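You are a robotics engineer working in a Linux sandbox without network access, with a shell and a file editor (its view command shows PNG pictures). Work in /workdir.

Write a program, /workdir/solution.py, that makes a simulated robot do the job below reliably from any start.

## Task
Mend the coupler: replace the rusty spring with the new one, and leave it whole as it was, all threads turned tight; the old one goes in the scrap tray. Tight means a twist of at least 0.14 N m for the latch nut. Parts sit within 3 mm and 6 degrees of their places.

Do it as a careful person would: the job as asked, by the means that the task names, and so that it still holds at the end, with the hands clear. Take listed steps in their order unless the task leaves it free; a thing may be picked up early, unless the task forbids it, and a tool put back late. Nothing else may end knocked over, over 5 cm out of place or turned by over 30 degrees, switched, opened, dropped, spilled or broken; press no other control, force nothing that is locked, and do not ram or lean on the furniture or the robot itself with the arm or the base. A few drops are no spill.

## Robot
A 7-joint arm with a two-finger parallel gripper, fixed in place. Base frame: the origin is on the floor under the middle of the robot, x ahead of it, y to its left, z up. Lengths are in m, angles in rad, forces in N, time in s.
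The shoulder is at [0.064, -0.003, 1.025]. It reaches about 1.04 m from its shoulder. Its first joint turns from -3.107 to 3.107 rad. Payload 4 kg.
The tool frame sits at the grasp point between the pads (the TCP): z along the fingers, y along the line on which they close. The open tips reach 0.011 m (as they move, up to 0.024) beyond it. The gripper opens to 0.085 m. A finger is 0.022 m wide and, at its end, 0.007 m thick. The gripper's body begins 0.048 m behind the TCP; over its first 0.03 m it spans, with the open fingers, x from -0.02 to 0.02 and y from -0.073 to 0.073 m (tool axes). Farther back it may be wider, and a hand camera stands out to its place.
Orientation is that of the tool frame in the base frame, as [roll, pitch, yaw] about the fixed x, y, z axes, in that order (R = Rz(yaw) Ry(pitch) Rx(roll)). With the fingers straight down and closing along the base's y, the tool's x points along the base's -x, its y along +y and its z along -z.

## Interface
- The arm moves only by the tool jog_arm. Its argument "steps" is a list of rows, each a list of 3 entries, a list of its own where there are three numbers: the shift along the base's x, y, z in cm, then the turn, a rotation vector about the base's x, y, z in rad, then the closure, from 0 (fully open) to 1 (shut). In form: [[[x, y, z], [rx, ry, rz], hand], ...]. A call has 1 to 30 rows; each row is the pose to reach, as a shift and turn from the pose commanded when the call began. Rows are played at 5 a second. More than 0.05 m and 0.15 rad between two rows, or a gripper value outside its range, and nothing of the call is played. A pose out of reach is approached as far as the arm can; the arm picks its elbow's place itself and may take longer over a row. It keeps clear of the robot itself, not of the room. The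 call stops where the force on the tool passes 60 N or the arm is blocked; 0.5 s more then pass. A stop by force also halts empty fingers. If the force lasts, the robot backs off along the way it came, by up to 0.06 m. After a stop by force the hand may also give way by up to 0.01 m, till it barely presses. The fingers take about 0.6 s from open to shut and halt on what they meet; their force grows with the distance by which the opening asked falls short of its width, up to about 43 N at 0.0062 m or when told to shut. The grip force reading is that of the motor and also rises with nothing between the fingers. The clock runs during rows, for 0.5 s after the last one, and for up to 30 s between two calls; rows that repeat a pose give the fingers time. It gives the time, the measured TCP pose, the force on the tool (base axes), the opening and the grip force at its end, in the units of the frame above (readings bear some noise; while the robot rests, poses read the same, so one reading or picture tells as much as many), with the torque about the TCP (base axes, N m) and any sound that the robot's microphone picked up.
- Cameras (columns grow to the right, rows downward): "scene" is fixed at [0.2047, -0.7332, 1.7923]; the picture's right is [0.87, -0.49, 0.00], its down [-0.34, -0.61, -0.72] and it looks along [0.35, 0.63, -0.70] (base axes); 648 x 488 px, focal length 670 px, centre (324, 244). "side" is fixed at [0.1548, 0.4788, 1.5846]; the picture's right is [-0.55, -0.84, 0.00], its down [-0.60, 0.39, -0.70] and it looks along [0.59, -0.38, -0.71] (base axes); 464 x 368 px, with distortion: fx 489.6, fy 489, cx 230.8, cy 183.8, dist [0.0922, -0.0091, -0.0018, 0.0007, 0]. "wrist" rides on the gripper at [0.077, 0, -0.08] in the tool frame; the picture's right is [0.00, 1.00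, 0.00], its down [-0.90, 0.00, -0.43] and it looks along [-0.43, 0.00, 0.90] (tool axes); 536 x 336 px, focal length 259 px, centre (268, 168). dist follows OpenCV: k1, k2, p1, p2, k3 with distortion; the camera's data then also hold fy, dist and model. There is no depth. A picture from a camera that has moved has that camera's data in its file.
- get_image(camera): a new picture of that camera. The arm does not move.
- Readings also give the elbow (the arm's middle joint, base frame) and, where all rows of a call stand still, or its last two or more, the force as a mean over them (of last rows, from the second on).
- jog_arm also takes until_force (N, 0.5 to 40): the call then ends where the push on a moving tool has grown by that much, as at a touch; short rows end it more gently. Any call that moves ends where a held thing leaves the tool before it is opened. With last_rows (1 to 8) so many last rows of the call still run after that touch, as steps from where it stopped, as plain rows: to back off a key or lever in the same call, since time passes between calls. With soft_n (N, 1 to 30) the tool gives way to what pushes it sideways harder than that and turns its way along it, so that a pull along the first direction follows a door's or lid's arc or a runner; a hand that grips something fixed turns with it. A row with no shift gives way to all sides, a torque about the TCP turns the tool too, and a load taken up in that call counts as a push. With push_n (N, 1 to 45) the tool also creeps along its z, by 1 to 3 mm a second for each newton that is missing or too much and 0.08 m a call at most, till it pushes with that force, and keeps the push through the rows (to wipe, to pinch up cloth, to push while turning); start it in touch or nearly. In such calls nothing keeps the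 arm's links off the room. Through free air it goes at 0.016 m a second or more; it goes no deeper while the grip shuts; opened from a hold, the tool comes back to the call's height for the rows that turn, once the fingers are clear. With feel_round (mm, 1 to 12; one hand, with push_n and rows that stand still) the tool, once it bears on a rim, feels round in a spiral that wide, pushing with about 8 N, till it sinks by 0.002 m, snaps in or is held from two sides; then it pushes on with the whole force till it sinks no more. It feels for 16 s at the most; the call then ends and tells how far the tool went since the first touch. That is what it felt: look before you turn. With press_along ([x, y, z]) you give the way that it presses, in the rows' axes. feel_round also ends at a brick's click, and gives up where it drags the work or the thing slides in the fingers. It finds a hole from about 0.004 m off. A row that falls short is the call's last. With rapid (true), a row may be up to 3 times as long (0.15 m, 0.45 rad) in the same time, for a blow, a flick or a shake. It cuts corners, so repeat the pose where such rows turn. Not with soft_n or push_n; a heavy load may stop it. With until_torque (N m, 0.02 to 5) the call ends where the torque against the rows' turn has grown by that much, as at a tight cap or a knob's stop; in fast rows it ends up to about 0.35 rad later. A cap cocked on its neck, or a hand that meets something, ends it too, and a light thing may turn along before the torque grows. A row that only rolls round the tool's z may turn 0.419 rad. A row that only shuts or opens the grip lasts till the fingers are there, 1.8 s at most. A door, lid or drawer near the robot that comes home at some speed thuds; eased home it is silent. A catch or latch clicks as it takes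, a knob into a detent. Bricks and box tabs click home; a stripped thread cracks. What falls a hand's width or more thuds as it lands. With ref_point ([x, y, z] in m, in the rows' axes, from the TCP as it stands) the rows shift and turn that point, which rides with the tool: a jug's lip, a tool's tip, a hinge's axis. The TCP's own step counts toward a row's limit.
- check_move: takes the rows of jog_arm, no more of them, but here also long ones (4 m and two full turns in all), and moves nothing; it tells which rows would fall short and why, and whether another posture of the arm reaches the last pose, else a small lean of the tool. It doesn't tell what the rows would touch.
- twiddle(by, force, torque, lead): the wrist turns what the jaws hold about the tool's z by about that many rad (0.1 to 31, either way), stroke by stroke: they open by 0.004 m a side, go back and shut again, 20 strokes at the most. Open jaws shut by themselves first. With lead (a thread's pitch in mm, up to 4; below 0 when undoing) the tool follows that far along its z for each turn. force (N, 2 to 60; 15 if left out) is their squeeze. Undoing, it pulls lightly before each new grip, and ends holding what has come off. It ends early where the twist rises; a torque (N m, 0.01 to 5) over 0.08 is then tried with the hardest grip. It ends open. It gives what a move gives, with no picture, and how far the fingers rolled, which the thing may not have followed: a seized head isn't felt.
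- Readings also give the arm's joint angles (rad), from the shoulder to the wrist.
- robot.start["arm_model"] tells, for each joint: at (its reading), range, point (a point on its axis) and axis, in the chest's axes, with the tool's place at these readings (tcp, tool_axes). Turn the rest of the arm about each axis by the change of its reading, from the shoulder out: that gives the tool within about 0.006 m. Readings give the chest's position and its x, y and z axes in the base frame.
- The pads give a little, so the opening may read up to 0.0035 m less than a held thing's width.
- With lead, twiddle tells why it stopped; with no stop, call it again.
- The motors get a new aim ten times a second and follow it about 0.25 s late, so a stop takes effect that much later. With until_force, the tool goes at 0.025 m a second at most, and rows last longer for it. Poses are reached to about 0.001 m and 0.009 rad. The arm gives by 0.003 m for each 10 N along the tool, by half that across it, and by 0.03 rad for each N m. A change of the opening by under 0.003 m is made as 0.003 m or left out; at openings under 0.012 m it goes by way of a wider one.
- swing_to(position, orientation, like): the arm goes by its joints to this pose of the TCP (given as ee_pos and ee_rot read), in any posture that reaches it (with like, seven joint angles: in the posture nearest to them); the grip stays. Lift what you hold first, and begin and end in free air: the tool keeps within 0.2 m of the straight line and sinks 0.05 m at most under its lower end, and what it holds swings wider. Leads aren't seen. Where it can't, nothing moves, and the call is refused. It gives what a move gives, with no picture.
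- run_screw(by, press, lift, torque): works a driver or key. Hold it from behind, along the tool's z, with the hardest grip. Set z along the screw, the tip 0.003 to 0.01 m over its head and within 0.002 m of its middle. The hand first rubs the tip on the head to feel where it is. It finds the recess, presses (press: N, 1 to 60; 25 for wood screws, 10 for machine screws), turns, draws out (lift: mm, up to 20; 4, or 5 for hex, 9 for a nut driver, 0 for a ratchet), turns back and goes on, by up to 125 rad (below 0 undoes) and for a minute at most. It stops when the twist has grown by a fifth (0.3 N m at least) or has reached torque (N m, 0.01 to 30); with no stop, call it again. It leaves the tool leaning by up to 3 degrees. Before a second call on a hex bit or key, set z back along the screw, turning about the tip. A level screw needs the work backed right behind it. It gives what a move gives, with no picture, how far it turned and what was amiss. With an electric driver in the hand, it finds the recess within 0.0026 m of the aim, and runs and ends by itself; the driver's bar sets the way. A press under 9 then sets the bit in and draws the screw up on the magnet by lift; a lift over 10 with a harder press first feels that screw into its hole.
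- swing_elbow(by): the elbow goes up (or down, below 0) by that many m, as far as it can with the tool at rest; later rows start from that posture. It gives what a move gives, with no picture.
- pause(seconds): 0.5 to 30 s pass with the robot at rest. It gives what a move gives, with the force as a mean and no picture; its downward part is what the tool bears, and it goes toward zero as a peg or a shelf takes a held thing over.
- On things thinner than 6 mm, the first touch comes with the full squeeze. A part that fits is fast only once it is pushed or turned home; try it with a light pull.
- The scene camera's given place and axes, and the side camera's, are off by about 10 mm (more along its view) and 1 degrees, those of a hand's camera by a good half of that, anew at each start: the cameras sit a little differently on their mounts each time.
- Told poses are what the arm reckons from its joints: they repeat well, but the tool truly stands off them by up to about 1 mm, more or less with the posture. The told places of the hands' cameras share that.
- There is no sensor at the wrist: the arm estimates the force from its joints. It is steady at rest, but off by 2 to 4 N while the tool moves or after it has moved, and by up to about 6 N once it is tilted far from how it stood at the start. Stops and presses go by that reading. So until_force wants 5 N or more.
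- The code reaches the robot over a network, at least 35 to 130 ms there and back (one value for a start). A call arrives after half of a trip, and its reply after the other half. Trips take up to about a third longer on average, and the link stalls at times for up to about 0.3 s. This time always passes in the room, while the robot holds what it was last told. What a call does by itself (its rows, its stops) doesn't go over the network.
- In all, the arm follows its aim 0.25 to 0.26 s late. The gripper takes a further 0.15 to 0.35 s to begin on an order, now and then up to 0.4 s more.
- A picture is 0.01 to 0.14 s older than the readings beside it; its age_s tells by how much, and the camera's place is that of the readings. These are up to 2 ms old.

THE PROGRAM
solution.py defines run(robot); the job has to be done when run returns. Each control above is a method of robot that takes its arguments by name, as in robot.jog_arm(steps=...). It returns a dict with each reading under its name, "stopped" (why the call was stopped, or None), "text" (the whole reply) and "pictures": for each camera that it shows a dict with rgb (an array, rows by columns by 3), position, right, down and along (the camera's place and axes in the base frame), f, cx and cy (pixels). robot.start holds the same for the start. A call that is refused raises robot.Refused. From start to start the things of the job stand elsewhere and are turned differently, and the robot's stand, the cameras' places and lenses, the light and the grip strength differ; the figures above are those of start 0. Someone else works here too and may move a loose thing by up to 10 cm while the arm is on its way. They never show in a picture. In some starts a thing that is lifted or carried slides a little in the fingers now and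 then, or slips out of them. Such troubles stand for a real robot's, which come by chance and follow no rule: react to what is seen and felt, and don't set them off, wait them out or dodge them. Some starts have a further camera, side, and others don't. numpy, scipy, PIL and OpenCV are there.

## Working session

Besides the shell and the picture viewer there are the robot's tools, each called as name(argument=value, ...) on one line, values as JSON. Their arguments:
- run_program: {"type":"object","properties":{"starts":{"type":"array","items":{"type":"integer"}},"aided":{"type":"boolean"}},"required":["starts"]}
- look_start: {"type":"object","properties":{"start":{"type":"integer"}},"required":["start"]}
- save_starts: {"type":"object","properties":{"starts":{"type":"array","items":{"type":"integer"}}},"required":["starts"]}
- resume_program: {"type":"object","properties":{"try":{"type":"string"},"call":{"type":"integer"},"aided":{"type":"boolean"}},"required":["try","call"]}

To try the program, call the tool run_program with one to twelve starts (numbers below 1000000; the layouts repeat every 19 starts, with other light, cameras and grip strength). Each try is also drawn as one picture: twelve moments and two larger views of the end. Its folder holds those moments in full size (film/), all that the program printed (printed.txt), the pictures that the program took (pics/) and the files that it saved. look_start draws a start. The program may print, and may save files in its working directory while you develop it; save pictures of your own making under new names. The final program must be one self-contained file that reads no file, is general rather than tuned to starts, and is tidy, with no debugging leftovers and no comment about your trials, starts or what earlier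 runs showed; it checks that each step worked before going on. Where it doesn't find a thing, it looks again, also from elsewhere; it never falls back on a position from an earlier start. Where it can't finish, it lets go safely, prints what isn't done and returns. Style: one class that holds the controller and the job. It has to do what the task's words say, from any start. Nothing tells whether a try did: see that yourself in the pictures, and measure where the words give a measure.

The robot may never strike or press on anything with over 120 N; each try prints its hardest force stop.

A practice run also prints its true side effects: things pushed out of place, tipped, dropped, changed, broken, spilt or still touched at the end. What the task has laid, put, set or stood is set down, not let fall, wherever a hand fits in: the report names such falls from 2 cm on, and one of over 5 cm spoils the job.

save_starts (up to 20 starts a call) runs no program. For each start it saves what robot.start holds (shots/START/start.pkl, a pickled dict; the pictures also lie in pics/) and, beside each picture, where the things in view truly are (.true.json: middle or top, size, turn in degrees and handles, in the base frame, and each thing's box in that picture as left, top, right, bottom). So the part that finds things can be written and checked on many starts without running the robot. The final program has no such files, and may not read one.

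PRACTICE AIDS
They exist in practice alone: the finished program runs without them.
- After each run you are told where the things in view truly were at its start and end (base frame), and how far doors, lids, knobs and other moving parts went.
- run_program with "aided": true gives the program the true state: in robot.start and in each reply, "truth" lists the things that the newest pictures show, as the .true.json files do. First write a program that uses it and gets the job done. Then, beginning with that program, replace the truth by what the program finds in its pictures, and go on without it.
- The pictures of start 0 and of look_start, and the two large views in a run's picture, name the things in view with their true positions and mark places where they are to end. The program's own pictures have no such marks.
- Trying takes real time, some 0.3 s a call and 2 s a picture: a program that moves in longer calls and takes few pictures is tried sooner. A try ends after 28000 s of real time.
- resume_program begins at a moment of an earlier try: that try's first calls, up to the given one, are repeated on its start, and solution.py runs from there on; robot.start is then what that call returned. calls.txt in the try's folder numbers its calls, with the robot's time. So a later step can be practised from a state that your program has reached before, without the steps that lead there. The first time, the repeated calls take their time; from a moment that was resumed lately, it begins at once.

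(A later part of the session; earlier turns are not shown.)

```bash
cd /workdir; python3 -c "
import json,pickle
for s in range(19):
    T={}
    for c in ['scene','side','wrist']:
        t=json.load(open(f'shots/{s}/pics/000_{c}.true.json'))
        for th in t['things']: T[th['name']]=th
    print(s)
    for n,th in T.items():
        if n in ('ball coupler','new spring','scrap','latch nut'):
            print('   ',n,th.get('centre',th.get('top')),th.get('size'),th.get('yaw'),th.get('foot_top_z',''))
        elif n not in ('ball clamp','latch washer','rusty spring'): print('   ',th)
"
python3 -c "
import cv2, numpy as np
a=cv2.imread('shots/11/pics/000_scene.png'); cv2.imwrite('v/a.png',cv2.resize(a,None,fx=2.4,fy=2.4,interpolation=cv2.INTER_CUBIC))
ims=[cv2.imread(f'shots/{s}/pics/000_side.png') for s in range(12)]
cv2.imwrite('v/b.png',np.vstack([np.hstack(ims[i*4:i*4+4]) for i in range(3)]))
"
```

```text
0
    ball coupler [0.675, 0.103, 0.798] [0.26, 0.11, 0.117] -103.0 [0.74, 0.857]
    new spring [0.754, 0.336, 0.761] [0.018, 0.017, 0.034] -93.0 [0.744, 0.778]
    latch nut [0.68, 0.122, 0.846] [0.019, 0.022, 0.014] -103.0 [0.839, 0.853]
    scrap [0.696, -0.165, 0.744] [0.116, 0.146] -88.0 
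1
    ball coupler [0.463, -0.444, 0.798] [0.26, 0.11, 0.117] 40.0 [0.74, 0.857]
    new spring [0.258, -0.568, 0.761] [0.018, 0.017, 0.034] 43.0 [0.744, 0.778]
    latch nut [0.448, -0.457, 0.846] [0.019, 0.022, 0.014] 40.0 [0.839, 0.853]
    scrap [0.674, -0.282, 0.744] [0.116, 0.146] 53.0 
    {'name': 'brown test lead', 'centre': [0.644, -0.057, 0.742], 'corners': [[0.706, -0.141, 0.746], [0.728, -0.119, 0.746], [0.587, 0.015, 0.742], [0.573, 0.0, 0.742]], 'top_z': 0.746, 'box': [198, 157, 275, 226]}
    {'name': 'tow bar swivel fork', 'centre': [0.366, 0.394, 0.985], 'handles': [[0.366, 0.392, 0.96]], 'moves': 'turns', 'axis': [-0.92, 0.38, 0.0], 'pivot': [0.368, 0.397, 1.022], 'now': -0.0, 'shut_open': [0.0, 90.0]}
    {'name': 'green test lead', 'centre': [0.683, -0.018, 0.742], 'corners': [[0.745, -0.102, 0.746], [0.767, -0.08, 0.746], [0.626, 0.054, 0.742], [0.611, 0.039, 0.742]], 'top_z': 0.746, 'box': [218, 176, 294, 241]}
    {'name': 'coupler leaflet', 'centre': [0.275, -0.281, 0.873], 'size': [0.42, 0.193, 0.265], 'yaw': 47.0, 'tilt': 0, 'foot_top_z': [0.74, 1.005], 'box': [13, 0, 226, 114]}
2
    ball coupler [0.644, 0.268, 0.798] [0.26, 0.11, 0.117] 82.0 [0.74, 0.857]
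    new spring [0.595, 0.006, 0.761] [0.018, 0.017, 0.034] 98.0 [0.744, 0.778]
    latch nut [0.642, 0.248, 0.846] [0.019, 0.022, 0.014] 82.0 [0.839, 0.853]
    scrap [0.659, 0.529, 0.744] [0.116, 0.146] 80.0 
    {'name': 'coupler leaflet', 'centre': [0.386, 0.254, 0.873], 'size': [0.42, 0.193, 0.265], 'yaw': 90.0, 'tilt': 0, 'foot_top_z': [0.74, 1.005], 'box': [0, 145, 378, 276]}
3
    ball coupler [0.451, 0.527, 0.798] [0.26, 0.11, 0.117] 140.0 [0.74, 0.857]
    new spring [0.598, 0.324, 0.761] [0.018, 0.017, 0.034] 140.0 [0.744, 0.778]
    latch nut [0.466, 0.514, 0.846] [0.019, 0.022, 0.014] 140.0 [0.839, 0.853]
    scrap [0.258, 0.724, 0.744] [0.116, 0.146] 134.0 
    {'name': 'coupler leaflet', 'centre': [0.306, 0.353, 0.873], 'size': [0.42, 0.193, 0.265], 'yaw': 134.0, 'tilt': 0, 'foot_top_z': [0.74, 1.005], 'box': [144, 0, 452, 267]}
4
    ball coupler [0.644, -0.254, 0.798] [0.26, 0.11, 0.117] 102.0 [0.74, 0.857]
    new spring [0.588, -0.485, 0.761] [0.018, 0.017, 0.034] 94.0 [0.744, 0.778]
    latch nut [0.649, -0.274, 0.846] [0.019, 0.022, 0.014] 102.0 [0.839, 0.853]
    scrap [0.671, 0.027, 0.744] [0.116, 0.146] 100.0 
    {'name': 'coupler leaflet', 'centre': [0.389, -0.25, 0.873], 'size': [0.42, 0.193, 0.265], 'yaw': 90.0, 'tilt': 0, 'foot_top_z': [0.74, 1.005], 'box': [61, 80, 536, 181]}
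5
    ball coupler [0.59, 0.41, 0.798] [0.26, 0.11, 0.117] 140.0 [0.74, 0.857]
    new spring [0.703, 0.211, 0.761] [0.018, 0.017, 0.034] 132.0 [0.744, 0.778]
    latch nut [0.605, 0.397, 0.846] [0.019, 0.022, 0.014] 140.0 [0.839, 0.853]
    scrap [0.401, 0.584, 0.744] [0.116, 0.146] 141.0 
    {'name': 'coupler leaflet', 'centre': [0.439, 0.196, 0.873], 'size': [0.42, 0.193, 0.265], 'yaw': 135.0, 'tilt': 0, 'foot_top_z': [0.74, 1.005], 'box': [156, 0, 507, 271]}
6
    ball coupler [0.63, -0.086, 0.798] [0.26, 0.11, 0.117] 73.0 [0.74, 0.857]
    new spring [0.597, -0.325, 0.761] [0.018, 0.017, 0.034] 86.0 [0.744, 0.778]
    latch nut [0.624, -0.105, 0.846] [0.019, 0.022, 0.014] 73.0 [0.839, 0.853]
    scrap [0.675, 0.173, 0.744] [0.116, 0.146] 92.0 
    {'name': 'brown test lead', 'centre': [0.496, 0.315, 0.742], 'corners': [[0.599, 0.299, 0.746], [0.599, 0.331, 0.746], [0.404, 0.326, 0.742], [0.405, 0.305, 0.742]], 'top_z': 0.746, 'box': [279, 47, 309, 171]}
    {'name': 'green test lead', 'centre': [0.496, 0.37, 0.742], 'corners': [[0.599, 0.354, 0.746], [0.599, 0.386, 0.746], [0.404, 0.381, 0.742], [0.405, 0.36, 0.742]], 'top_z': 0.746, 'box': [311, 47, 345, 171]}
    {'name': 'brown bullet plug', 'centre': [0.623, 0.331, 0.746], 'size': [0.013, 0.013, 0.052], 'yaw': -90.0, 'tilt': 90, 'foot_top_z': [0.74, 0.753], 'box': [295, 171, 303, 196]}
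    {'name': 'green bullet plug', 'centre': [0.623, 0.386, 0.746], 'size': [0.013, 0.013, 0.052], 'yaw': -90.0, 'tilt': 90, 'foot_top_z': [0.74, 0.753], 'box': [325, 170, 334, 196]}
    {'name': 'scrap tray', 'centre': [0.675, 0.173, 0.754], 'size': [0.13, 0.16, 0.028], 'yaw': 92.0, 'tilt': 0, 'foot_top_z': [0.74, 0.768], 'box': [169, 168, 251, 249]}
    {'name': 'coupler leaflet', 'centre': [0.401, -0.075, 0.873], 'size': [0.42, 0.193, 0.265], 'yaw': 89.0, 'tilt': 0, 'foot_top_z': [0.74, 1.005], 'box': [0, 0, 181, 116]}
7
    ball coupler [0.511, -0.481, 0.798] [0.26, 0.11, 0.117] 43.0 [0.74, 0.857]
    new spring [0.286, -0.627, 0.761] [0.018, 0.017, 0.034] 59.0 [0.744, 0.778]
    latch nut [0.496, -0.495, 0.846] [0.019, 0.022, 0.014] 43.0 [0.839, 0.853]
    scrap [0.665, -0.284, 0.744] [0.116, 0.146] 41.0 
    {'name': 'coupler leaflet', 'centre': [0.308, -0.319, 0.873], 'size': [0.42, 0.193, 0.265], 'yaw': 47.0, 'tilt': 0, 'foot_top_z': [0.74, 1.005], 'box': [56, 0, 480, 250]}
    {'name': 'scrap tray', 'centre': [0.665, -0.284, 0.754], 'size': [0.13, 0.16, 0.028], 'yaw': 41.0, 'tilt': 0, 'foot_top_z': [0.74, 0.768], 'box': [212, 213, 314, 297]}
8
    ball coupler [0.708, -0.048, 0.798] [0.26, 0.11, 0.117] 95.0 [0.74, 0.857]
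    new spring [0.645, -0.276, 0.761] [0.018, 0.017, 0.034] 90.0 [0.744, 0.778]
    latch nut [0.71, -0.068, 0.846] [0.019, 0.022, 0.014] 95.0 [0.839, 0.853]
    scrap [0.664, 0.227, 0.744] [0.116, 0.146] 77.0 
    {'name': 'coupler leaflet', 'centre': [0.455, -0.035, 0.873], 'size': [0.42, 0.193, 0.265], 'yaw': 90.0, 'tilt': 0, 'foot_top_z': [0.74, 1.005], 'box': [192, 0, 536, 136]}
    {'name': 'latch parts tray', 'centre': [0.69, -0.297, 0.746], 'size': [0.17, 0.22, 0.013], 'yaw': 90.0, 'tilt': 0, 'foot_top_z': [0.74, 0.753], 'box': [160, 152, 270, 262]}
    {'name': 'blue test lead', 'centre': [0.546, -0.45, 0.742], 'corners': [[0.649, -0.466, 0.746], [0.649, -0.434, 0.746], [0.453, -0.439, 0.742], [0.455, -0.461, 0.742]], 'top_z': 0.746, 'box': [83, 61, 137, 191]}
    {'name': 'blue bullet plug', 'centre': [0.673, -0.466, 0.746], 'size': [0.013, 0.013, 0.052], 'yaw': -90.0, 'tilt': 90, 'foot_top_z': [0.74, 0.753], 'box': [114, 190, 126, 216]}
    {'name': 'yellow test lead', 'centre': [0.546, -0.505, 0.742], 'corners': [[0.649, -0.521, 0.746], [0.649, -0.489, 0.746], [0.451, -0.492, 0.742], [0.454, -0.516, 0.742]], 'top_z': 0.746, 'box': [42, 59, 104, 191]}
    {'name': 'yellow bullet plug', 'centre': [0.673, -0.489, 0.746], 'size': [0.013, 0.013, 0.052], 'yaw': -90.0, 'tilt': 90, 'foot_top_z': [0.74, 0.753], 'box': [100, 190, 113, 216]}
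9
    ball coupler [0.47, 0.496, 0.798] [0.26, 0.11, 0.117] 112.0 [0.74, 0.857]
    new spring [0.61, 0.284, 0.761] [0.018, 0.017, 0.034] 138.0 [0.744, 0.778]
    latch nut [0.477, 0.478, 0.846] [0.019, 0.022, 0.014] 112.0 [0.839, 0.853]
    scrap [0.319, 0.696, 0.744] [0.116, 0.146] 134.0 
    {'name': 'coupler leaflet', 'centre': [0.319, 0.306, 0.873], 'size': [0.42, 0.193, 0.265], 'yaw': 132.0, 'tilt': 0, 'foot_top_z': [0.74, 1.005], 'box': [0, 0, 398, 139]}
    {'name': 'latch parts tray', 'centre': [0.655, 0.305, 0.746], 'size': [0.17, 0.22, 0.013], 'yaw': 138.0, 'tilt': 0, 'foot_top_z': [0.74, 0.753], 'box': [219, 132, 374, 266]}
    {'name': 'blue test lead', 'centre': [0.669, 0.104, 0.742], 'corners': [[0.753, 0.165, 0.746], [0.73, 0.188, 0.746], [0.596, 0.046, 0.742], [0.612, 0.031, 0.742]], 'top_z': 0.746, 'box': [135, 173, 232, 250]}
    {'name': 'blue bullet plug', 'centre': [0.77, 0.182, 0.746], 'size': [0.013, 0.013, 0.052], 'yaw': -45.0, 'tilt': 90, 'foot_top_z': [0.74, 0.753], 'box': [220, 248, 241, 264]}
    {'name': 'yellow test lead', 'centre': [0.708, 0.065, 0.742], 'corners': [[0.792, 0.126, 0.746], [0.769, 0.149, 0.746], [0.631, 0.007, 0.742], [0.651, -0.008, 0.742]], 'top_z': 0.746, 'box': [117, 192, 213, 265]}
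    {'name': 'yellow bullet plug', 'centre': [0.786, 0.166, 0.746], 'size': [0.013, 0.013, 0.052], 'yaw': -45.0, 'tilt': 90, 'foot_top_z': [0.74, 0.753], 'box': [212, 254, 233, 270]}
10
    ball coupler [0.389, -0.513, 0.798] [0.26, 0.11, 0.117] 47.0 [0.74, 0.857]
    new spring [0.207, -0.644, 0.761] [0.018, 0.017, 0.034] 43.0 [0.744, 0.778]
    latch nut [0.376, -0.528, 0.846] [0.019, 0.022, 0.014] 47.0 [0.839, 0.853]
    scrap [0.565, -0.324, 0.744] [0.116, 0.146] 47.0 
    {'name': 'coupler leaflet', 'centre': [0.211, -0.359, 0.873], 'size': [0.42, 0.193, 0.265], 'yaw': 44.0, 'tilt': 0, 'foot_top_z': [0.74, 1.005], 'box': [197, 132, 386, 336]}
    {'name': 'blue test lead', 'centre': [-0.002, -0.704, 0.742], 'corners': [[0.059, -0.788, 0.746], [0.081, -0.766, 0.746], [-0.06, -0.631, 0.742], [-0.075, -0.647, 0.742]], 'top_z': 0.746, 'box': [73, 90, 150, 180]}
11
    ball coupler [0.659, -0.038, 0.798] [0.26, 0.11, 0.117] 74.0 [0.74, 0.857]
    new spring [0.585, -0.283, 0.761] [0.018, 0.017, 0.034] 98.0 [0.744, 0.778]
    latch nut [0.654, -0.058, 0.846] [0.019, 0.022, 0.014] 74.0 [0.839, 0.853]
    scrap [0.677, 0.222, 0.744] [0.116, 0.146] 99.0 
    {'name': 'coupler leaflet', 'centre': [0.391, -0.051, 0.873], 'size': [0.42, 0.193, 0.265], 'yaw': 88.0, 'tilt': 0, 'foot_top_z': [0.74, 1.005], 'box': [0, 0, 536, 127]}
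    {'name': 'latch parts tray', 'centre': [0.632, -0.297, 0.746], 'size': [0.17, 0.22, 0.013], 'yaw': 98.0, 'tilt': 0, 'foot_top_z': [0.74, 0.753], 'box': [32, 139, 176, 257]}
12
    ball coupler [0.421, -0.533, 0.798] [0.26, 0.11, 0.117] 29.0 [0.74, 0.857]
    new spring [0.197, -0.657, 0.761] [0.018, 0.017, 0.034] 45.0 [0.744, 0.778]
    latch nut [0.404, -0.542, 0.846] [0.019, 0.022, 0.014] 29.0 [0.839, 0.853]
    scrap [0.582, -0.339, 0.744] [0.116, 0.146] 41.0 
    {'name': 'coupler leaflet', 'centre': [0.203, -0.374, 0.873], 'size': [0.42, 0.193, 0.265], 'yaw': 45.0, 'tilt': 0, 'foot_top_z': [0.74, 1.005], 'box': [190, 121, 391, 336]}
    {'name': 'blue test lead', 'centre': [-0.003, -0.704, 0.742], 'corners': [[0.059, -0.788, 0.746], [0.081, -0.766, 0.746], [-0.06, -0.631, 0.742], [-0.075, -0.647, 0.742]], 'top_z': 0.746, 'box': [61, 76, 148, 178]}
    {'name': 'yellow test lead', 'centre': [-0.042, -0.743, 0.742], 'corners': [[0.02, -0.827, 0.746], [0.042, -0.805, 0.746], [-0.1, -0.666, 0.742], [-0.115, -0.686, 0.742]], 'top_z': 0.746, 'box': [27, 45, 117, 156]}
    {'name': 'white test lead', 'centre': [-0.081, -0.782, 0.742], 'corners': [[-0.019, -0.866, 0.746], [0.003, -0.844, 0.746], [-0.138, -0.71, 0.742], [-0.152, -0.725, 0.742]], 'top_z': 0.746, 'box': [0, 12, 76, 132]}
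13
    ball coupler [0.638, 0.255, 0.798] [0.26, 0.11, 0.117] 91.0 [0.74, 0.857]
    new spring [0.603, 0.031, 0.761] [0.018, 0.017, 0.034] 83.0 [0.744, 0.778]
    latch nut [0.638, 0.235, 0.846] [0.019, 0.022, 0.014] 91.0 [0.839, 0.853]
    scrap [0.618, 0.526, 0.744] [0.116, 0.146] 79.0 
    {'name': 'coupler leaflet', 'centre': [0.393, 0.275, 0.873], 'size': [0.42, 0.193, 0.265], 'yaw': 92.0, 'tilt': 0, 'foot_top_z': [0.74, 1.005], 'box': [85, 89, 536, 192]}
14
    ball coupler [0.667, 0.051, 0.798] [0.26, 0.11, 0.117] 67.0 [0.74, 0.857]
    new spring [0.589, -0.173, 0.761] [0.018, 0.017, 0.034] 89.0 [0.744, 0.778]
    latch nut [0.659, 0.032, 0.846] [0.019, 0.022, 0.014] 67.0 [0.839, 0.853]
    scrap [0.668, 0.32, 0.744] [0.116, 0.146] 90.0 
    {'name': 'coupler leaflet', 'centre': [0.388, 0.068, 0.873], 'size': [0.42, 0.193, 0.265], 'yaw': 90.0, 'tilt': 0, 'foot_top_z': [0.74, 1.005], 'box': [0, 0, 536, 119]}
15
    ball coupler [0.417, -0.57, 0.798] [0.26, 0.11, 0.117] 48.0 [0.74, 0.857]
    new spring [0.217, -0.684, 0.761] [0.018, 0.017, 0.034] 36.0 [0.744, 0.778]
    latch nut [0.404, -0.585, 0.846] [0.019, 0.022, 0.014] 48.0 [0.839, 0.853]
    scrap [0.624, -0.375, 0.744] [0.116, 0.146] 51.0 
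    {'name': 'coupler leaflet', 'centre': [0.251, -0.378, 0.873], 'size': [0.42, 0.193, 0.265], 'yaw': 45.0, 'tilt': 0, 'foot_top_z': [0.74, 1.005], 'box': [62, 0, 281, 125]}
    {'name': 'brown test lead', 'centre': [0.609, -0.163, 0.742], 'corners': [[0.67, -0.247, 0.746], [0.693, -0.225, 0.746], [0.552, -0.091, 0.742], [0.537, -0.106, 0.742]], 'top_z': 0.746, 'box': [236, 160, 316, 229]}
    {'name': 'green test lead', 'centre': [0.648, -0.125, 0.742], 'corners': [[0.709, -0.208, 0.746], [0.732, -0.186, 0.746], [0.59, -0.052, 0.742], [0.576, -0.067, 0.742]], 'top_z': 0.746, 'box': [254, 178, 334, 243]}
16
    ball coupler [0.677, 0.045, 0.798] [0.26, 0.11, 0.117] 71.0 [0.74, 0.857]
    new spring [0.605, -0.18, 0.761] [0.018, 0.017, 0.034] 90.0 [0.744, 0.778]
    latch nut [0.67, 0.027, 0.846] [0.019, 0.022, 0.014] 71.0 [0.839, 0.853]
    scrap [0.669, 0.32, 0.744] [0.116, 0.146] 95.0 
    {'name': 'coupler leaflet', 'centre': [0.398, 0.055, 0.873], 'size': [0.42, 0.193, 0.265], 'yaw': 87.0, 'tilt': 0, 'foot_top_z': [0.74, 1.005], 'box': [0, 113, 266, 228]}
    {'name': 'tow bar swivel fork', 'centre': [-0.019, 0.588, 0.985], 'handles': [[-0.019, 0.586, 0.96]], 'moves': 'turns', 'axis': [-0.92, -0.38, 0.0], 'pivot': [-0.021, 0.591, 1.022], 'now': -0.0, 'shut_open': [0.0, 90.0]}
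17
    ball coupler [0.648, 0.151, 0.798] [0.26, 0.11, 0.117] 78.0 [0.74, 0.857]
    new spring [0.584, -0.09, 0.761] [0.018, 0.017, 0.034] 93.0 [0.744, 0.778]
    latch nut [0.644, 0.132, 0.846] [0.019, 0.022, 0.014] 78.0 [0.839, 0.853]
    scrap [0.629, 0.428, 0.744] [0.116, 0.146] 103.0 
    {'name': 'coupler leaflet', 'centre': [0.385, 0.159, 0.873], 'size': [0.42, 0.193, 0.265], 'yaw': 91.0, 'tilt': 0, 'foot_top_z': [0.74, 1.005], 'box': [0, 108, 274, 250]}
    {'name': 'brown test lead', 'centre': [0.496, 0.565, 0.742], 'corners': [[0.599, 0.549, 0.746], [0.599, 0.581, 0.746], [0.404, 0.576, 0.742], [0.405, 0.555, 0.742]], 'top_z': 0.746, 'box': [357, 171, 391, 260]}
    {'name': 'tow bar swivel fork', 'centre': [-0.019, 0.688, 0.985], 'handles': [[-0.019, 0.686, 0.96]], 'moves': 'turns', 'axis': [-0.92, -0.38, 0.0], 'pivot': [-0.021, 0.691, 1.022], 'now': -0.0, 'shut_open': [0.0, 90.0]}
18
    ball coupler [0.675, 0.273, 0.798] [0.26, 0.11, 0.117] 106.0 [0.74, 0.857]
    new spring [0.599, 0.017, 0.761] [0.018, 0.017, 0.034] 98.0 [0.744, 0.778]
    latch nut [0.681, 0.254, 0.846] [0.019, 0.022, 0.014] 106.0 [0.839, 0.853]
    scrap [0.652, 0.52, 0.744] [0.116, 0.146] 83.0 
    {'name': 'coupler leaflet', 'centre': [0.404, 0.276, 0.873], 'size': [0.42, 0.193, 0.265], 'yaw': 87.0, 'tilt': 0, 'foot_top_z': [0.74, 1.005], 'box': [31, 33, 536, 161]}
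```

View /workdir/v/a.png

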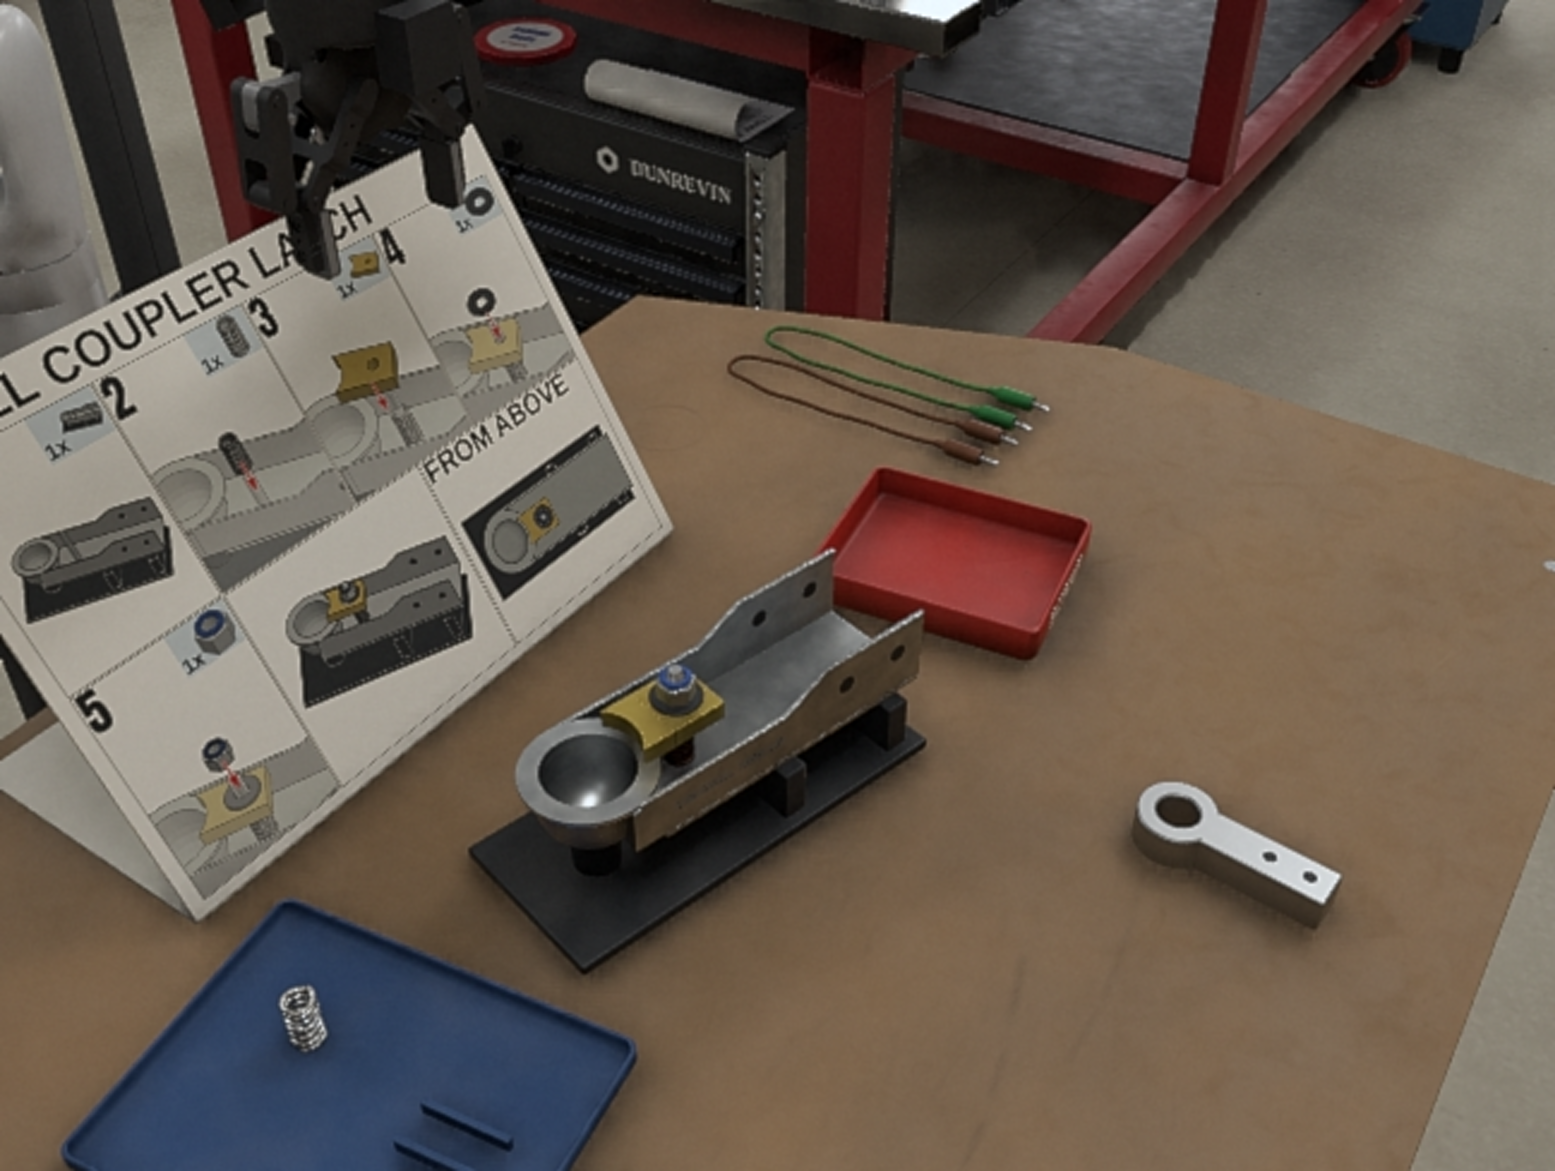

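View /workdir/v/b.png

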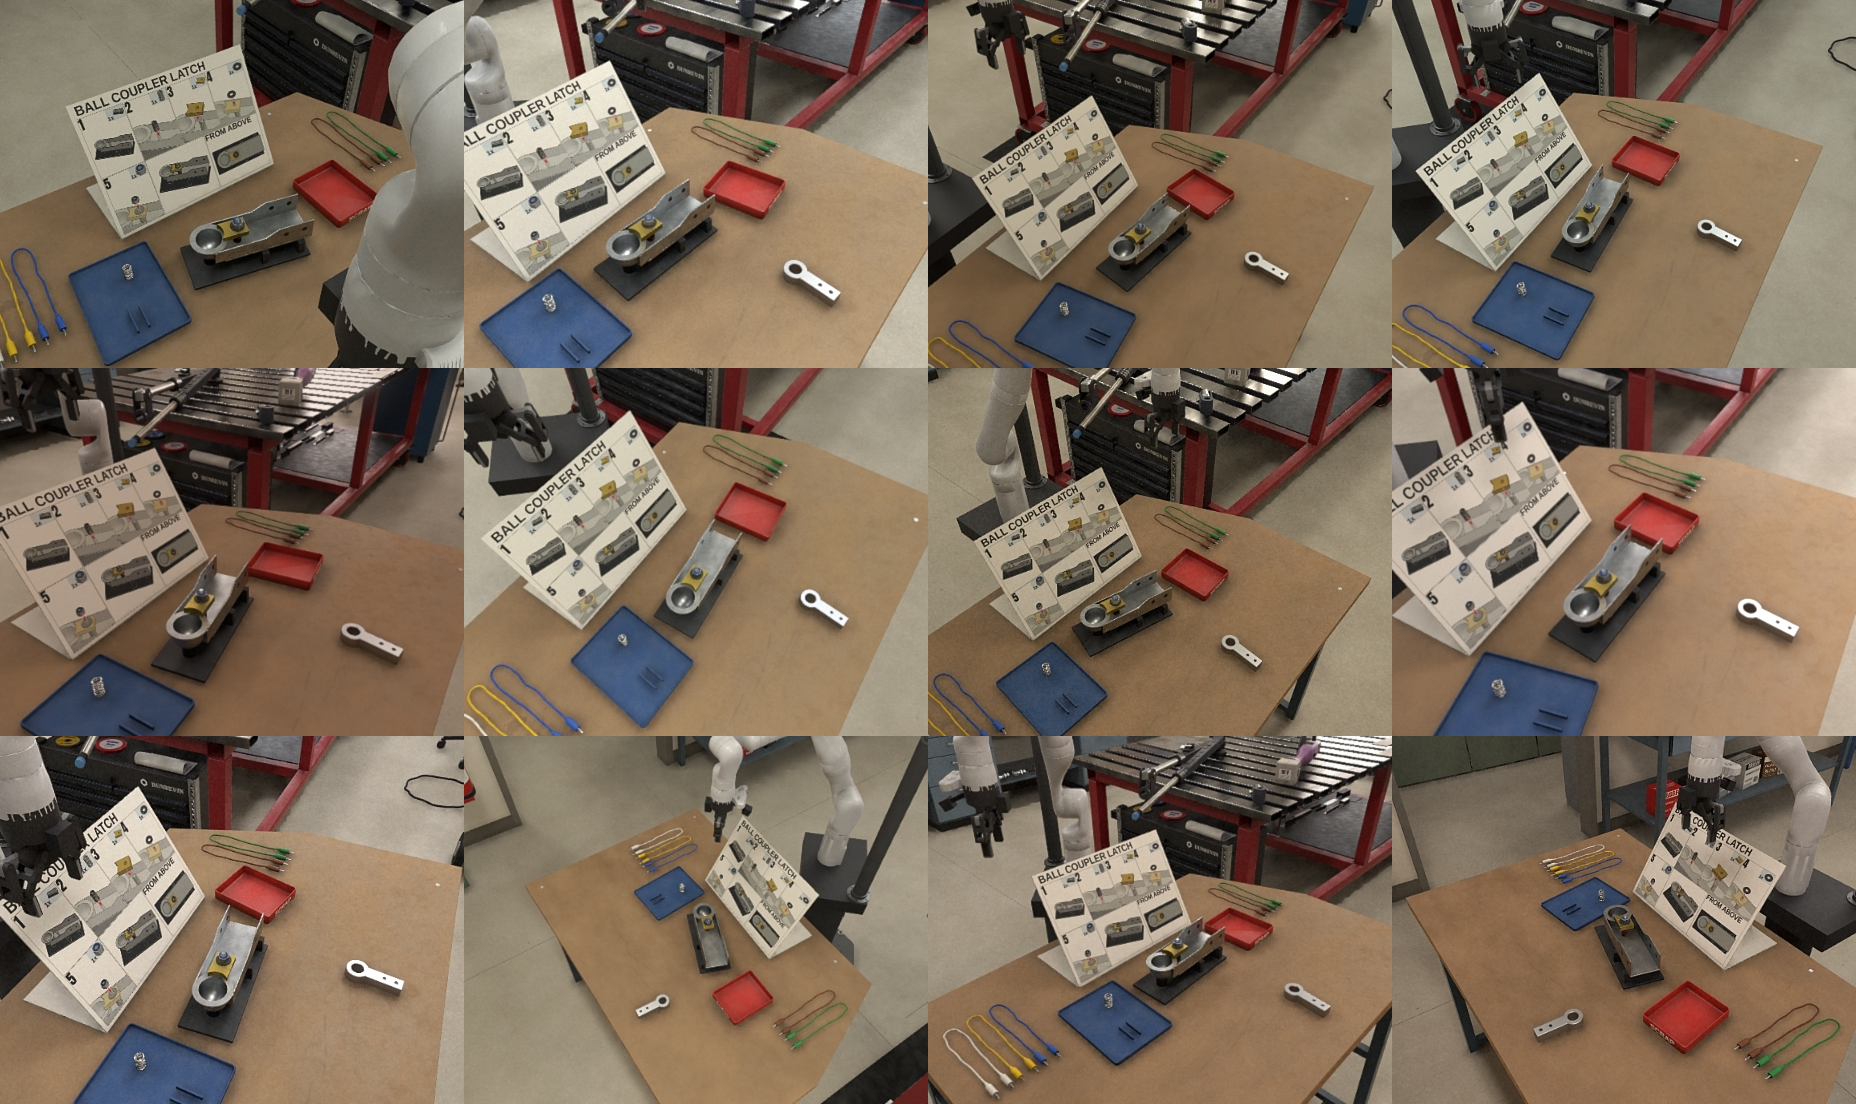

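```bash
mkdir -p /workdir/dev && cd /workdir && cat > dev/base.py <<'EOF'
import numpy as np, cv2, pickle, os, math
from scipy.spatial.transform import Rotation as Rot

def down(yaw):
    """tool pointing down; camera sits toward azimuth yaw (tool x)"""
    c, s = math.cos(yaw), math.sin(yaw)
    return np.array([[c, s, 0], [s, -c, 0], [0, 0, -1.0]])

class Dev:
    def __init__(self, robot):
        self.r = robot
        self.last = robot.start
        self.hand = 1 - min(self.last['gripper_width'], .085) / .085
        self.n = 0
        self.T = {}
        self.note(robot.start)
    def note(self, rep):
        if 'ee_pos' in rep: self.last = rep
        t = rep.get('truth')
        if t:
            if isinstance(t, dict): t = t.get('things', t)
            for th in t: self.T[th['name']] = th
        return rep
    @property
    def p(self): return np.array(self.last['ee_pos'])
    @property
    def R(self): return Rot.from_euler('xyz', self.last['ee_rot']).as_matrix()
    def show(self, tag, rep=None):
        rep = rep or self.last
        print(tag, 't', rep.get('time_s'), 'p', rep['ee_pos'], 'r', rep['ee_rot'], 'F', rep['force'], 'T', rep['ft_torque'], 'w', rep['gripper_width'], 'ff', rep['finger_force'], 'stop', rep['stopped'], flush=True)
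    def move(self, p=None, R=None, hand=None, step=0.04, turn=0.14, hold=0, **kw):
        if hand is not None: self.hand = hand
        d = np.zeros(3) if p is None else np.array(p) - self.p
        w = np.zeros(3) if R is None else Rot.from_matrix(R @ self.R.T).as_rotvec()
        n = max(1, int(math.ceil(max(np.linalg.norm(d) / step, np.linalg.norm(w) / turn))))
        if n + hold > 30:
            f = 25 / n
            self.move(self.p + d * f, Rot.from_rotvec(w * f).as_matrix() @ self.R, step=step*1.01, turn=turn*1.01, **kw)
            return self.move(p, R, step=step, turn=turn, hold=hold, **kw)
        rows = [[(d * 100 * min(i, n) / n).tolist(), (w * min(i, n) / n).tolist(), float(self.hand)] for i in range(1, n + 1 + hold)]
        return self.note(self.r.jog_arm(steps=rows, **kw))
    def grip(self, width, rows=1):
        self.hand = float(np.clip(1 - width / .085, 0, 1))
        return self.note(self.r.jog_arm(steps=[[[0, 0, 0], [0, 0, 0], self.hand]] * rows))
    def snap(self, tag, cam='wrist'):
        rep = self.r.get_image(camera=cam)
        self.note(rep)
        pic = dict(rep['pictures'][cam]); pic['ee_pos'] = self.last['ee_pos']; pic['ee_rot'] = self.last['ee_rot']; pic['w'] = self.last['gripper_width']; pic['truth'] = rep.get('truth')
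        pickle.dump(pic, open(f'{self.n:02d}_{tag}.pkl', 'wb')); self.n += 1
        return rep
EOF
cat > dev/e1.py <<'EOF'
def run(robot):
    d = Dev(robot)
    print(os.getcwd(), os.listdir('.'), os.path.exists('/workdir/dev'))
    print(robot.start.keys()); print(robot.start['truth'])
    nut = np.array(d.T['latch nut']['centre']); yaw = math.radians(d.T['ball coupler']['yaw'])
    a = yaw + math.pi
    r = d.move(d.p + [0, 0, 0.05]); print(r.keys(), r['text'])
    d.move([nut[0], nut[1], 1.1], down(a)); d.show('over')
    r = d.snap('hi'); print(r.keys(), r['text'])
    d.move([nut[0], nut[1], 0.95], down(a)); d.show('mid'); d.snap('mid')
    d.move([nut[0], nut[1], 0.89], down(a)); d.show('low'); d.snap('low')
    d.move([nut[0], nut[1], 0.89], down(a + 1.57)); d.show('low'); d.snap('low90')
    d.move([nut[0], nut[1], 0.89], down(a + 3.14)); d.show('low'); d.snap('low180')
    print(d.last['joint angles'])
    for w in [0.06, 0.04, 0.03, 0.02, 0.01, 0.0]:
        d.grip(w); d.show('grip %.3f' % w)
    d.snap('shut')
    s = np.array(d.T['new spring']['centre'])
    d.move([nut[0], nut[1], 0.95], down(a + 1.57), hand=0)
    d.move([s[0], s[1], 0.95], down(a)); d.show('spr');
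    d.move([s[0], s[1], 0.85], down(a)); d.show('spr'); d.snap('spr')
    d.move([s[0], s[1], 0.80], down(a)); d.show('spr'); d.snap('spr')
    print(d.T)
EOF
cat dev/base.py dev/e1.py > solution.py
```

```text
(no output)
```

run_program(starts=[11], aided=true)

```text
start 11: the program ran to its end; ended at 25 s after 24 calls; force stops 0; side effects: none; picture: runs/002_start11/film.png
truly, at the start (base frame, m): ball coupler middle [0.659, -0.038, 0.798], turned 74.0 degrees; new spring middle [0.585, -0.283, 0.761], turned 98.0 degrees; ball clamp middle [0.651, -0.067, 0.83], turned 74.0 degrees; latch washer middle [0.654, -0.058, 0.837], turned 74.0 degrees; latch nut middle [0.654, -0.058, 0.846], turned 74.0 degrees; rusty spring middle [0.654, -0.058, 0.807], turned 74.0 degrees; scrap top [0.677, 0.222, 0.744], turned 99.0 degrees; coupler leaflet middle [0.391, -0.051, 0.873], turned 88.0 degrees; latch parts tray middle [0.632, -0.297, 0.746], turned 98.0 degrees
truly, at the end (base frame, m): ball coupler middle [0.659, -0.038, 0.798], turned 74.0 degrees; new spring middle [0.585, -0.283, 0.761], turned 98.0 degrees; ball clamp middle [0.651, -0.067, 0.83], turned 74.0 degrees; latch washer middle [0.654, -0.058, 0.837], turned 74.0 degrees; latch nut middle [0.654, -0.058, 0.846], turned 74.0 degrees; rusty spring middle [0.654, -0.058, 0.807], turned 74.0 degrees; scrap top [0.677, 0.222, 0.744], turned 99.0 degrees; latch parts tray middle [0.632, -0.297, 0.746], turned 98.0 degrees; blue bullet plug middle [0.623, -0.434, 0.746], turned -90.0 degrees; blue bullet plug middle [0.623, -0.466, 0.746], turned -90.0 degrees; blue test lead middle [0.496, -0.45, 0.742]; yellow bullet plug middle [0.623, -0.489, 0.746], turned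 -90.0 degrees; yellow test lead middle [0.496, -0.505, 0.742]; yellow bullet plug middle [0.623, -0.521, 0.746], turned -90.0 degrees; white bullet plug middle [0.623, -0.544, 0.746], turned -90.0 degrees; white test lead middle [0.496, -0.56, 0.742]
h washer': {'name': 'latch washer', 'centre': [0.654, -0.058, 0.837], 'size': [0.03, 0.03, 0.003], 'yaw': 74.0, 'tilt': 0, 'foot_top_z': [0.836, 0.839]}, 'latch nut': {'name': 'latch nut', 'centre': [0.654, -0.058, 0.846], 'size': [0.019, 0.022, 0.014], 'yaw': 74.0, 'tilt': 0, 'foot_top_z': [0.839, 0.853]}, 'rusty spring': {'name': 'rusty spring', 'centre': [0.654, -0.058, 0.807], 'size': [0.018, 0.017, 0.034], 'yaw': 74.0, 'tilt': 0, 'foot_top_z': [0.79, 0.824]}, 'scrap': {'name': 'scrap', 'top': [0.677, 0.222, 0.744], 'size': [0.116, 0.146], 'yaw': 99.0}, 'coupler leaflet': {'name': 'coupler leaflet', 'centre': [0.391, -0.051, 0.873], 'size': [0.42, 0.193, 0.265], 'yaw': 88.0, 'tilt': 0, 'foot_top_z': [0.74, 1.005]}, 'latch parts tray': {'name': 'latch parts tray', 'centre': [0.632, -0.297, 0.746], 'size': [0.17, 0.22, 0.013], 'yaw': 98.0, 'tilt': 0, 'foot_top_z': [0.74, 0.753]}, 'scrap tray': {'name': 'scrap tray', 'centre': [0.677, 0.222, 0.754], 'size': [0.13, 0.16, 0.028], 'yaw': 99.0, 'tilt': 0, 'foot_top_z': [0.74, 0.768]}, 'leg eye': {'name': 'leg eye', 'centre': [0.93, 0.08, 0.752], 'size': [0.046, 0.115, 0.023], 'yaw': 85.0, 'tilt': 0, 'foot_top_z': [0.74, 0.763]}, 'blue bullet plug': {'name': 'blue bullet plug', 'centre': [0.623, -0.466, 0.746], 'size': [0.013, 0.013, 0.052], 'yaw': -90.0, 'tilt': 90, 'foot_top_z': [0.74, 0.753]}, 'brown bullet plug': {'name': 'brown bullet plug', 'centre': [0.623, 0.349, 0.746], 'size': [0.013, 0.013, 0.052], 'yaw': -90.0, 'tilt': 90, 'foot_top_z': [0.74, 0.753]}, 'blue test lead':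 {'name': 'blue test lead', 'centre': [0.496, -0.45, 0.742], 'corners': [[0.599, -0.466, 0.746], [0.599, -0.434, 0.746], [0.403, -0.439, 0.742], [0.405, -0.461, 0.742]], 'top_z': 0.746}, 'yellow bullet plug': {'name': 'yellow bullet plug', 'centre': [0.623, -0.521, 0.746], 'size': [0.013, 0.013, 0.052], 'yaw': -90.0, 'tilt': 90, 'foot_top_z': [0.74, 0.753]}, 'yellow test lead': {'name': 'yellow test lead', 'centre': [0.496, -0.505, 0.742], 'corners': [[0.599, -0.521, 0.746], [0.599, -0.489, 0.746], [0.401, -0.492, 0.742], [0.404, -0.516, 0.742]], 'top_z': 0.746}, 'white bullet plug': {'name': 'white bullet plug', 'centre': [0.623, -0.544, 0.746], 'size': [0.013, 0.013, 0.052], 'yaw': -90.0, 'tilt': 90, 'foot_top_z': [0.74, 0.753]}, 'white test lead': {'name': 'white test lead', 'centre': [0.496, -0.56, 0.742], 'corners': [[0.599, -0.576, 0.746], [0.599, -0.544, 0.746], [0.404, -0.549, 0.742], [0.405, -0.57, 0.742]], 'top_z': 0.746}}
```

```bash
cd /workdir; ls -R runs/002_start11 | head -80; cut -c1-400 runs/002_start11/printed.txt | head -60; cat runs/002_start11/calls.txt | cut -c1-200 | head
```

```text
runs/002_start11:
00_hi.pkl
01_mid.pkl
02_low.pkl
03_low90.pkl
04_low180.pkl
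05_shut.pkl
06_spr.pkl
07_spr.pkl
calls.txt
film
film.png
pics
printed.txt
solution.py

runs/002_start11/film:
00_0s.png
01_0s.png
02_5s.png
03_5s.png
04_11s.png
05_11s.png
06_16s.png
07_16s.png
08_22s.png
09_22s.png
10_25s.png
11_25s.png

runs/002_start11/pics:
000_scene.json
000_scene.png
000_side.json
000_side.png
000_wrist.json
000_wrist.png
003_wrist.json
003_wrist.png
005_wrist.json
005_wrist.png
007_wrist.json
007_wrist.png
010_wrist.json
010_wrist.png
012_wrist.json
012_wrist.png
021_wrist.json
021_wrist.png
026_wrist.json
026_wrist.png
028_wrist.json
028_wrist.png
/workdir/runs/002_start11 ['.link', 'solution.py', 'printed.txt', 'pics'] True
dict_keys(['stopped', 'text', 'time_s', 'ee_pos', 'ee_rot', 'force', 'ft_torque', 'gripper_width', 'finger_force', 'joint angles', 'elbow', 'chest position', 'chest axes', 'truth', 'pictures', 'arm_model'])
[{'name': 'ball coupler', 'centre': [0.659, -0.038, 0.798], 'size': [0.26, 0.11, 0.117], 'yaw': 74.0, 'tilt': 0, 'foot_top_z': [0.74, 0.857]}, {'name': 'new spring', 'centre': [0.585, -0.283, 0.761], 'size': [0.018, 0.017, 0.034], 'yaw': 98.0, 'tilt': 0, 'foot_top_z': [0.744, 0.778]}, {'name': 'ball clamp', 'centre': [0.651, -0.067, 0.83], 'size': [0.055, 0.038, 0.012], 'yaw': 74.0, 'tilt': 0, 'fo
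dict_keys(['stopped', 'text', 'time_s', 'ee_pos', 'ee_rot', 'force', 'ft_torque', 'gripper_width', 'finger_force', 'joint angles', 'elbow', "joints allow a turn about the tool's z of", 'chest position', 'chest axes', 'truth', 'pictures']) time_s: 0.9
ee_pos: [0.4542, -0.027, 1.1009]
ee_rot: [3.14, 0.003, -3.141]
force: [0.8, 0.9, -1.3]
ft_torque: [-0.16, 0.13, 0.02]
gripper_width: 0.0851
finger_force: 0.1
joint angles: [-0.934, 0.613, -1.567, 1.436, 0.616, 1.676, 2.585]
elbow: [0.191, -0.197, 1.373]
joints allow a turn about the tool's z of: [6.283, -0.873]
chest position: [-0.0001, -0.0001, 1.0248]
chest axes: [[1.0, 0.0, 0.0], [0.0, 1.0, 0.0], [0.0, 0.0, 1.0]]
over t 2.7 p [0.5478, -0.0402, 1.099] r [3.14, 0.0, -2.534] F [-0.1, 1.6, -1.4] T [-0.12, 0.09, 0.01] w 0.0851 ff 0.0 stop None
dict_keys(['stopped', 'text', 'taken', 'truth', 'pictures']) taken
mid t 3.5 p [0.549, -0.0407, 1.0964] r [-3.14, 0.009, -2.528] F [0.0, 1.1, -0.5] T [-0.04, 0.04, -0.06] w 0.0851 ff 0.2 stop None
low t 4.3 p [0.5512, -0.0401, 1.0864] r [-3.131, 0.005, -2.512] F [0.1, 1.9, -0.3] T [-0.36, -0.08, 0.09] w 0.0851 ff 0.0 stop None
low t 5.2 p [0.5508, -0.0398, 1.085] r [-3.131, 0.014, -2.503] F [0.2, 2.0, 0.0] T [-0.28, -0.07, -0.07] w 0.0851 ff 0.0 stop None
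low t 9.4 p [0.6545, -0.0575, 0.8895] r [-3.141, -0.005, 1.29] F [0.3, 0.3, -0.8] T [0.01, -0.14, -0.01] w 0.0851 ff 0.0 stop None
[-0.545, 1.103, -1.21, 1.114, 0.99, 1.484, 0.834]
grip 0.060 t 10.6 p [0.6544, -0.0576, 0.8898] r [3.14, -0.005, 1.292] F [0.1, 0.2, -0.7] T [0.01, -0.15, -0.01] w 0.0605 ff 0.1 stop None
grip 0.040 t 11.8 p [0.6543, -0.0576, 0.8898] r [3.14, -0.005, 1.292] F [0.2, 0.2, -0.8] T [0.01, -0.15, -0.01] w 0.0403 ff 0.1 stop None
grip 0.030 t 12.8 p [0.6544, -0.0576, 0.8898] r [3.14, -0.005, 1.292] F [0.1, 0.2, -0.7] T [0.01, -0.16, -0.01] w 0.0304 ff 0.0 stop None
grip 0.020 t 13.9 p [0.6543, -0.0576, 0.8898] r [3.14, -0.005, 1.292] F [0.1, 0.2, -0.8] T [0.01, -0.16, -0.01] w 0.0203 ff 0.0 stop None
grip 0.010 t 15.3 p [0.6543, -0.0576, 0.8898] r [3.14, -0.005, 1.292] F [0.2, 0.3, -0.8] T [0.0, -0.15, -0.01] w 0.0104 ff 0.1 stop None
grip 0.000 t 16.4 p [0.6543, -0.0576, 0.8898] r [3.14, -0.005, 1.292] F [0.2, 0.2, -0.9] T [0.01, -0.15, -0.01] w 0.0 ff 21.3 stop None
spr t 22.4 p [0.5847, -0.2839, 0.9498] r [3.138, 0.009, -1.852] F [0.3, 2.4, -1.0] T [-0.11, -0.01, 0.13] w 0.0851 ff 0.0 stop None
spr t 23.6 p [0.5854, -0.2823, 0.8496] r [-3.14, -0.007, -1.841] F [-0.6, 2.4, -1.0] T [-0.25, -0.09, 0.06] w 0.0851 ff 0.0 stop None
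spr t 24.7 p [0.5849, -0.2832, 0.8002] r [3.14, -0.004, -1.852] F [0.3, 0.4, -0.8] T [-0.11, -0.07, 0.1] w 0.0851 ff 0.2 stop None
{'ball coupler': {'name': 'ball coupler', 'centre': [0.659, -0.038, 0.798], 'size': [0.26, 0.11, 0.117], 'yaw': 74.0, 'tilt': 0, 'foot_top_z': [0.74, 0.857]}, 'new spring': {'name': 'new spring', 'centre': [0.585, -0.283, 0.761], 'size': [0.018, 0.017, 0.034], 'yaw': 98.0, 'tilt': 0, 'foot_top_z': [0.744, 0.778]}, 'ball clamp': {'name': 'ball clamp', 'centre': [0.651, -0.067, 0.83], 'size': [0.055
1 0.9 s jog_arm
2 2.7 s jog_arm
3 2.7 s get_image
4 3.5 s jog_arm
5 3.6 s get_image
6 4.3 s jog_arm
7 4.4 s get_image
8 5.2 s jog_arm
9 5.2 s get_image
10 9.4 s jog_arm
```

```bash
cd /workdir; cat > dev/mont.py <<'EOF'
import sys, cv2, numpy as np, pickle
def load(f):
    if f.endswith('.pkl'): return pickle.load(open(f,'rb'))['rgb'][:,:,::-1].copy()
    return cv2.imread(f)
def mont(files, out='/workdir/v/a.png', cols=2, s=1.0, crop=None):
    ims=[]
    for f in files:
        im=load(f) if isinstance(f,str) else f
        if crop: im=im[crop[1]:crop[3],crop[0]:crop[2]]
        ims.append(cv2.resize(im,None,fx=s,fy=s,interpolation=cv2.INTER_CUBIC if s>=1 else cv2.INTER_AREA))
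    h=max(i.shape[0] for i in ims); w=max(i.shape[1] for i in ims)
    ims=[cv2.copyMakeBorder(i,0,h-i.shape[0],0,w-i.shape[1],cv2.BORDER_CONSTANT) for i in ims]
    while len(ims)%cols: ims.append(np.zeros_like(ims[0]))
    cv2.imwrite(out,np.vstack([np.hstack(ims[i:i+cols]) for i in range(0,len(ims),cols)]))
if __name__=='__main__':
    cols=int(sys.argv[1]); s=float(sys.argv[2]); crop=None; fs=sys.argv[3:]
    if ',' in fs[0]: crop=[int(x) for x in fs[0].split(',')]; fs=fs[1:]
    mont(fs,cols=cols,s=s,crop=crop)
EOF
R=runs/002_start11; python3 dev/mont.py 2 1.5 $R/04_low180.pkl $R/05_shut.pkl $R/06_spr.pkl $R/07_spr.pkl
```

```text
(no output)
```

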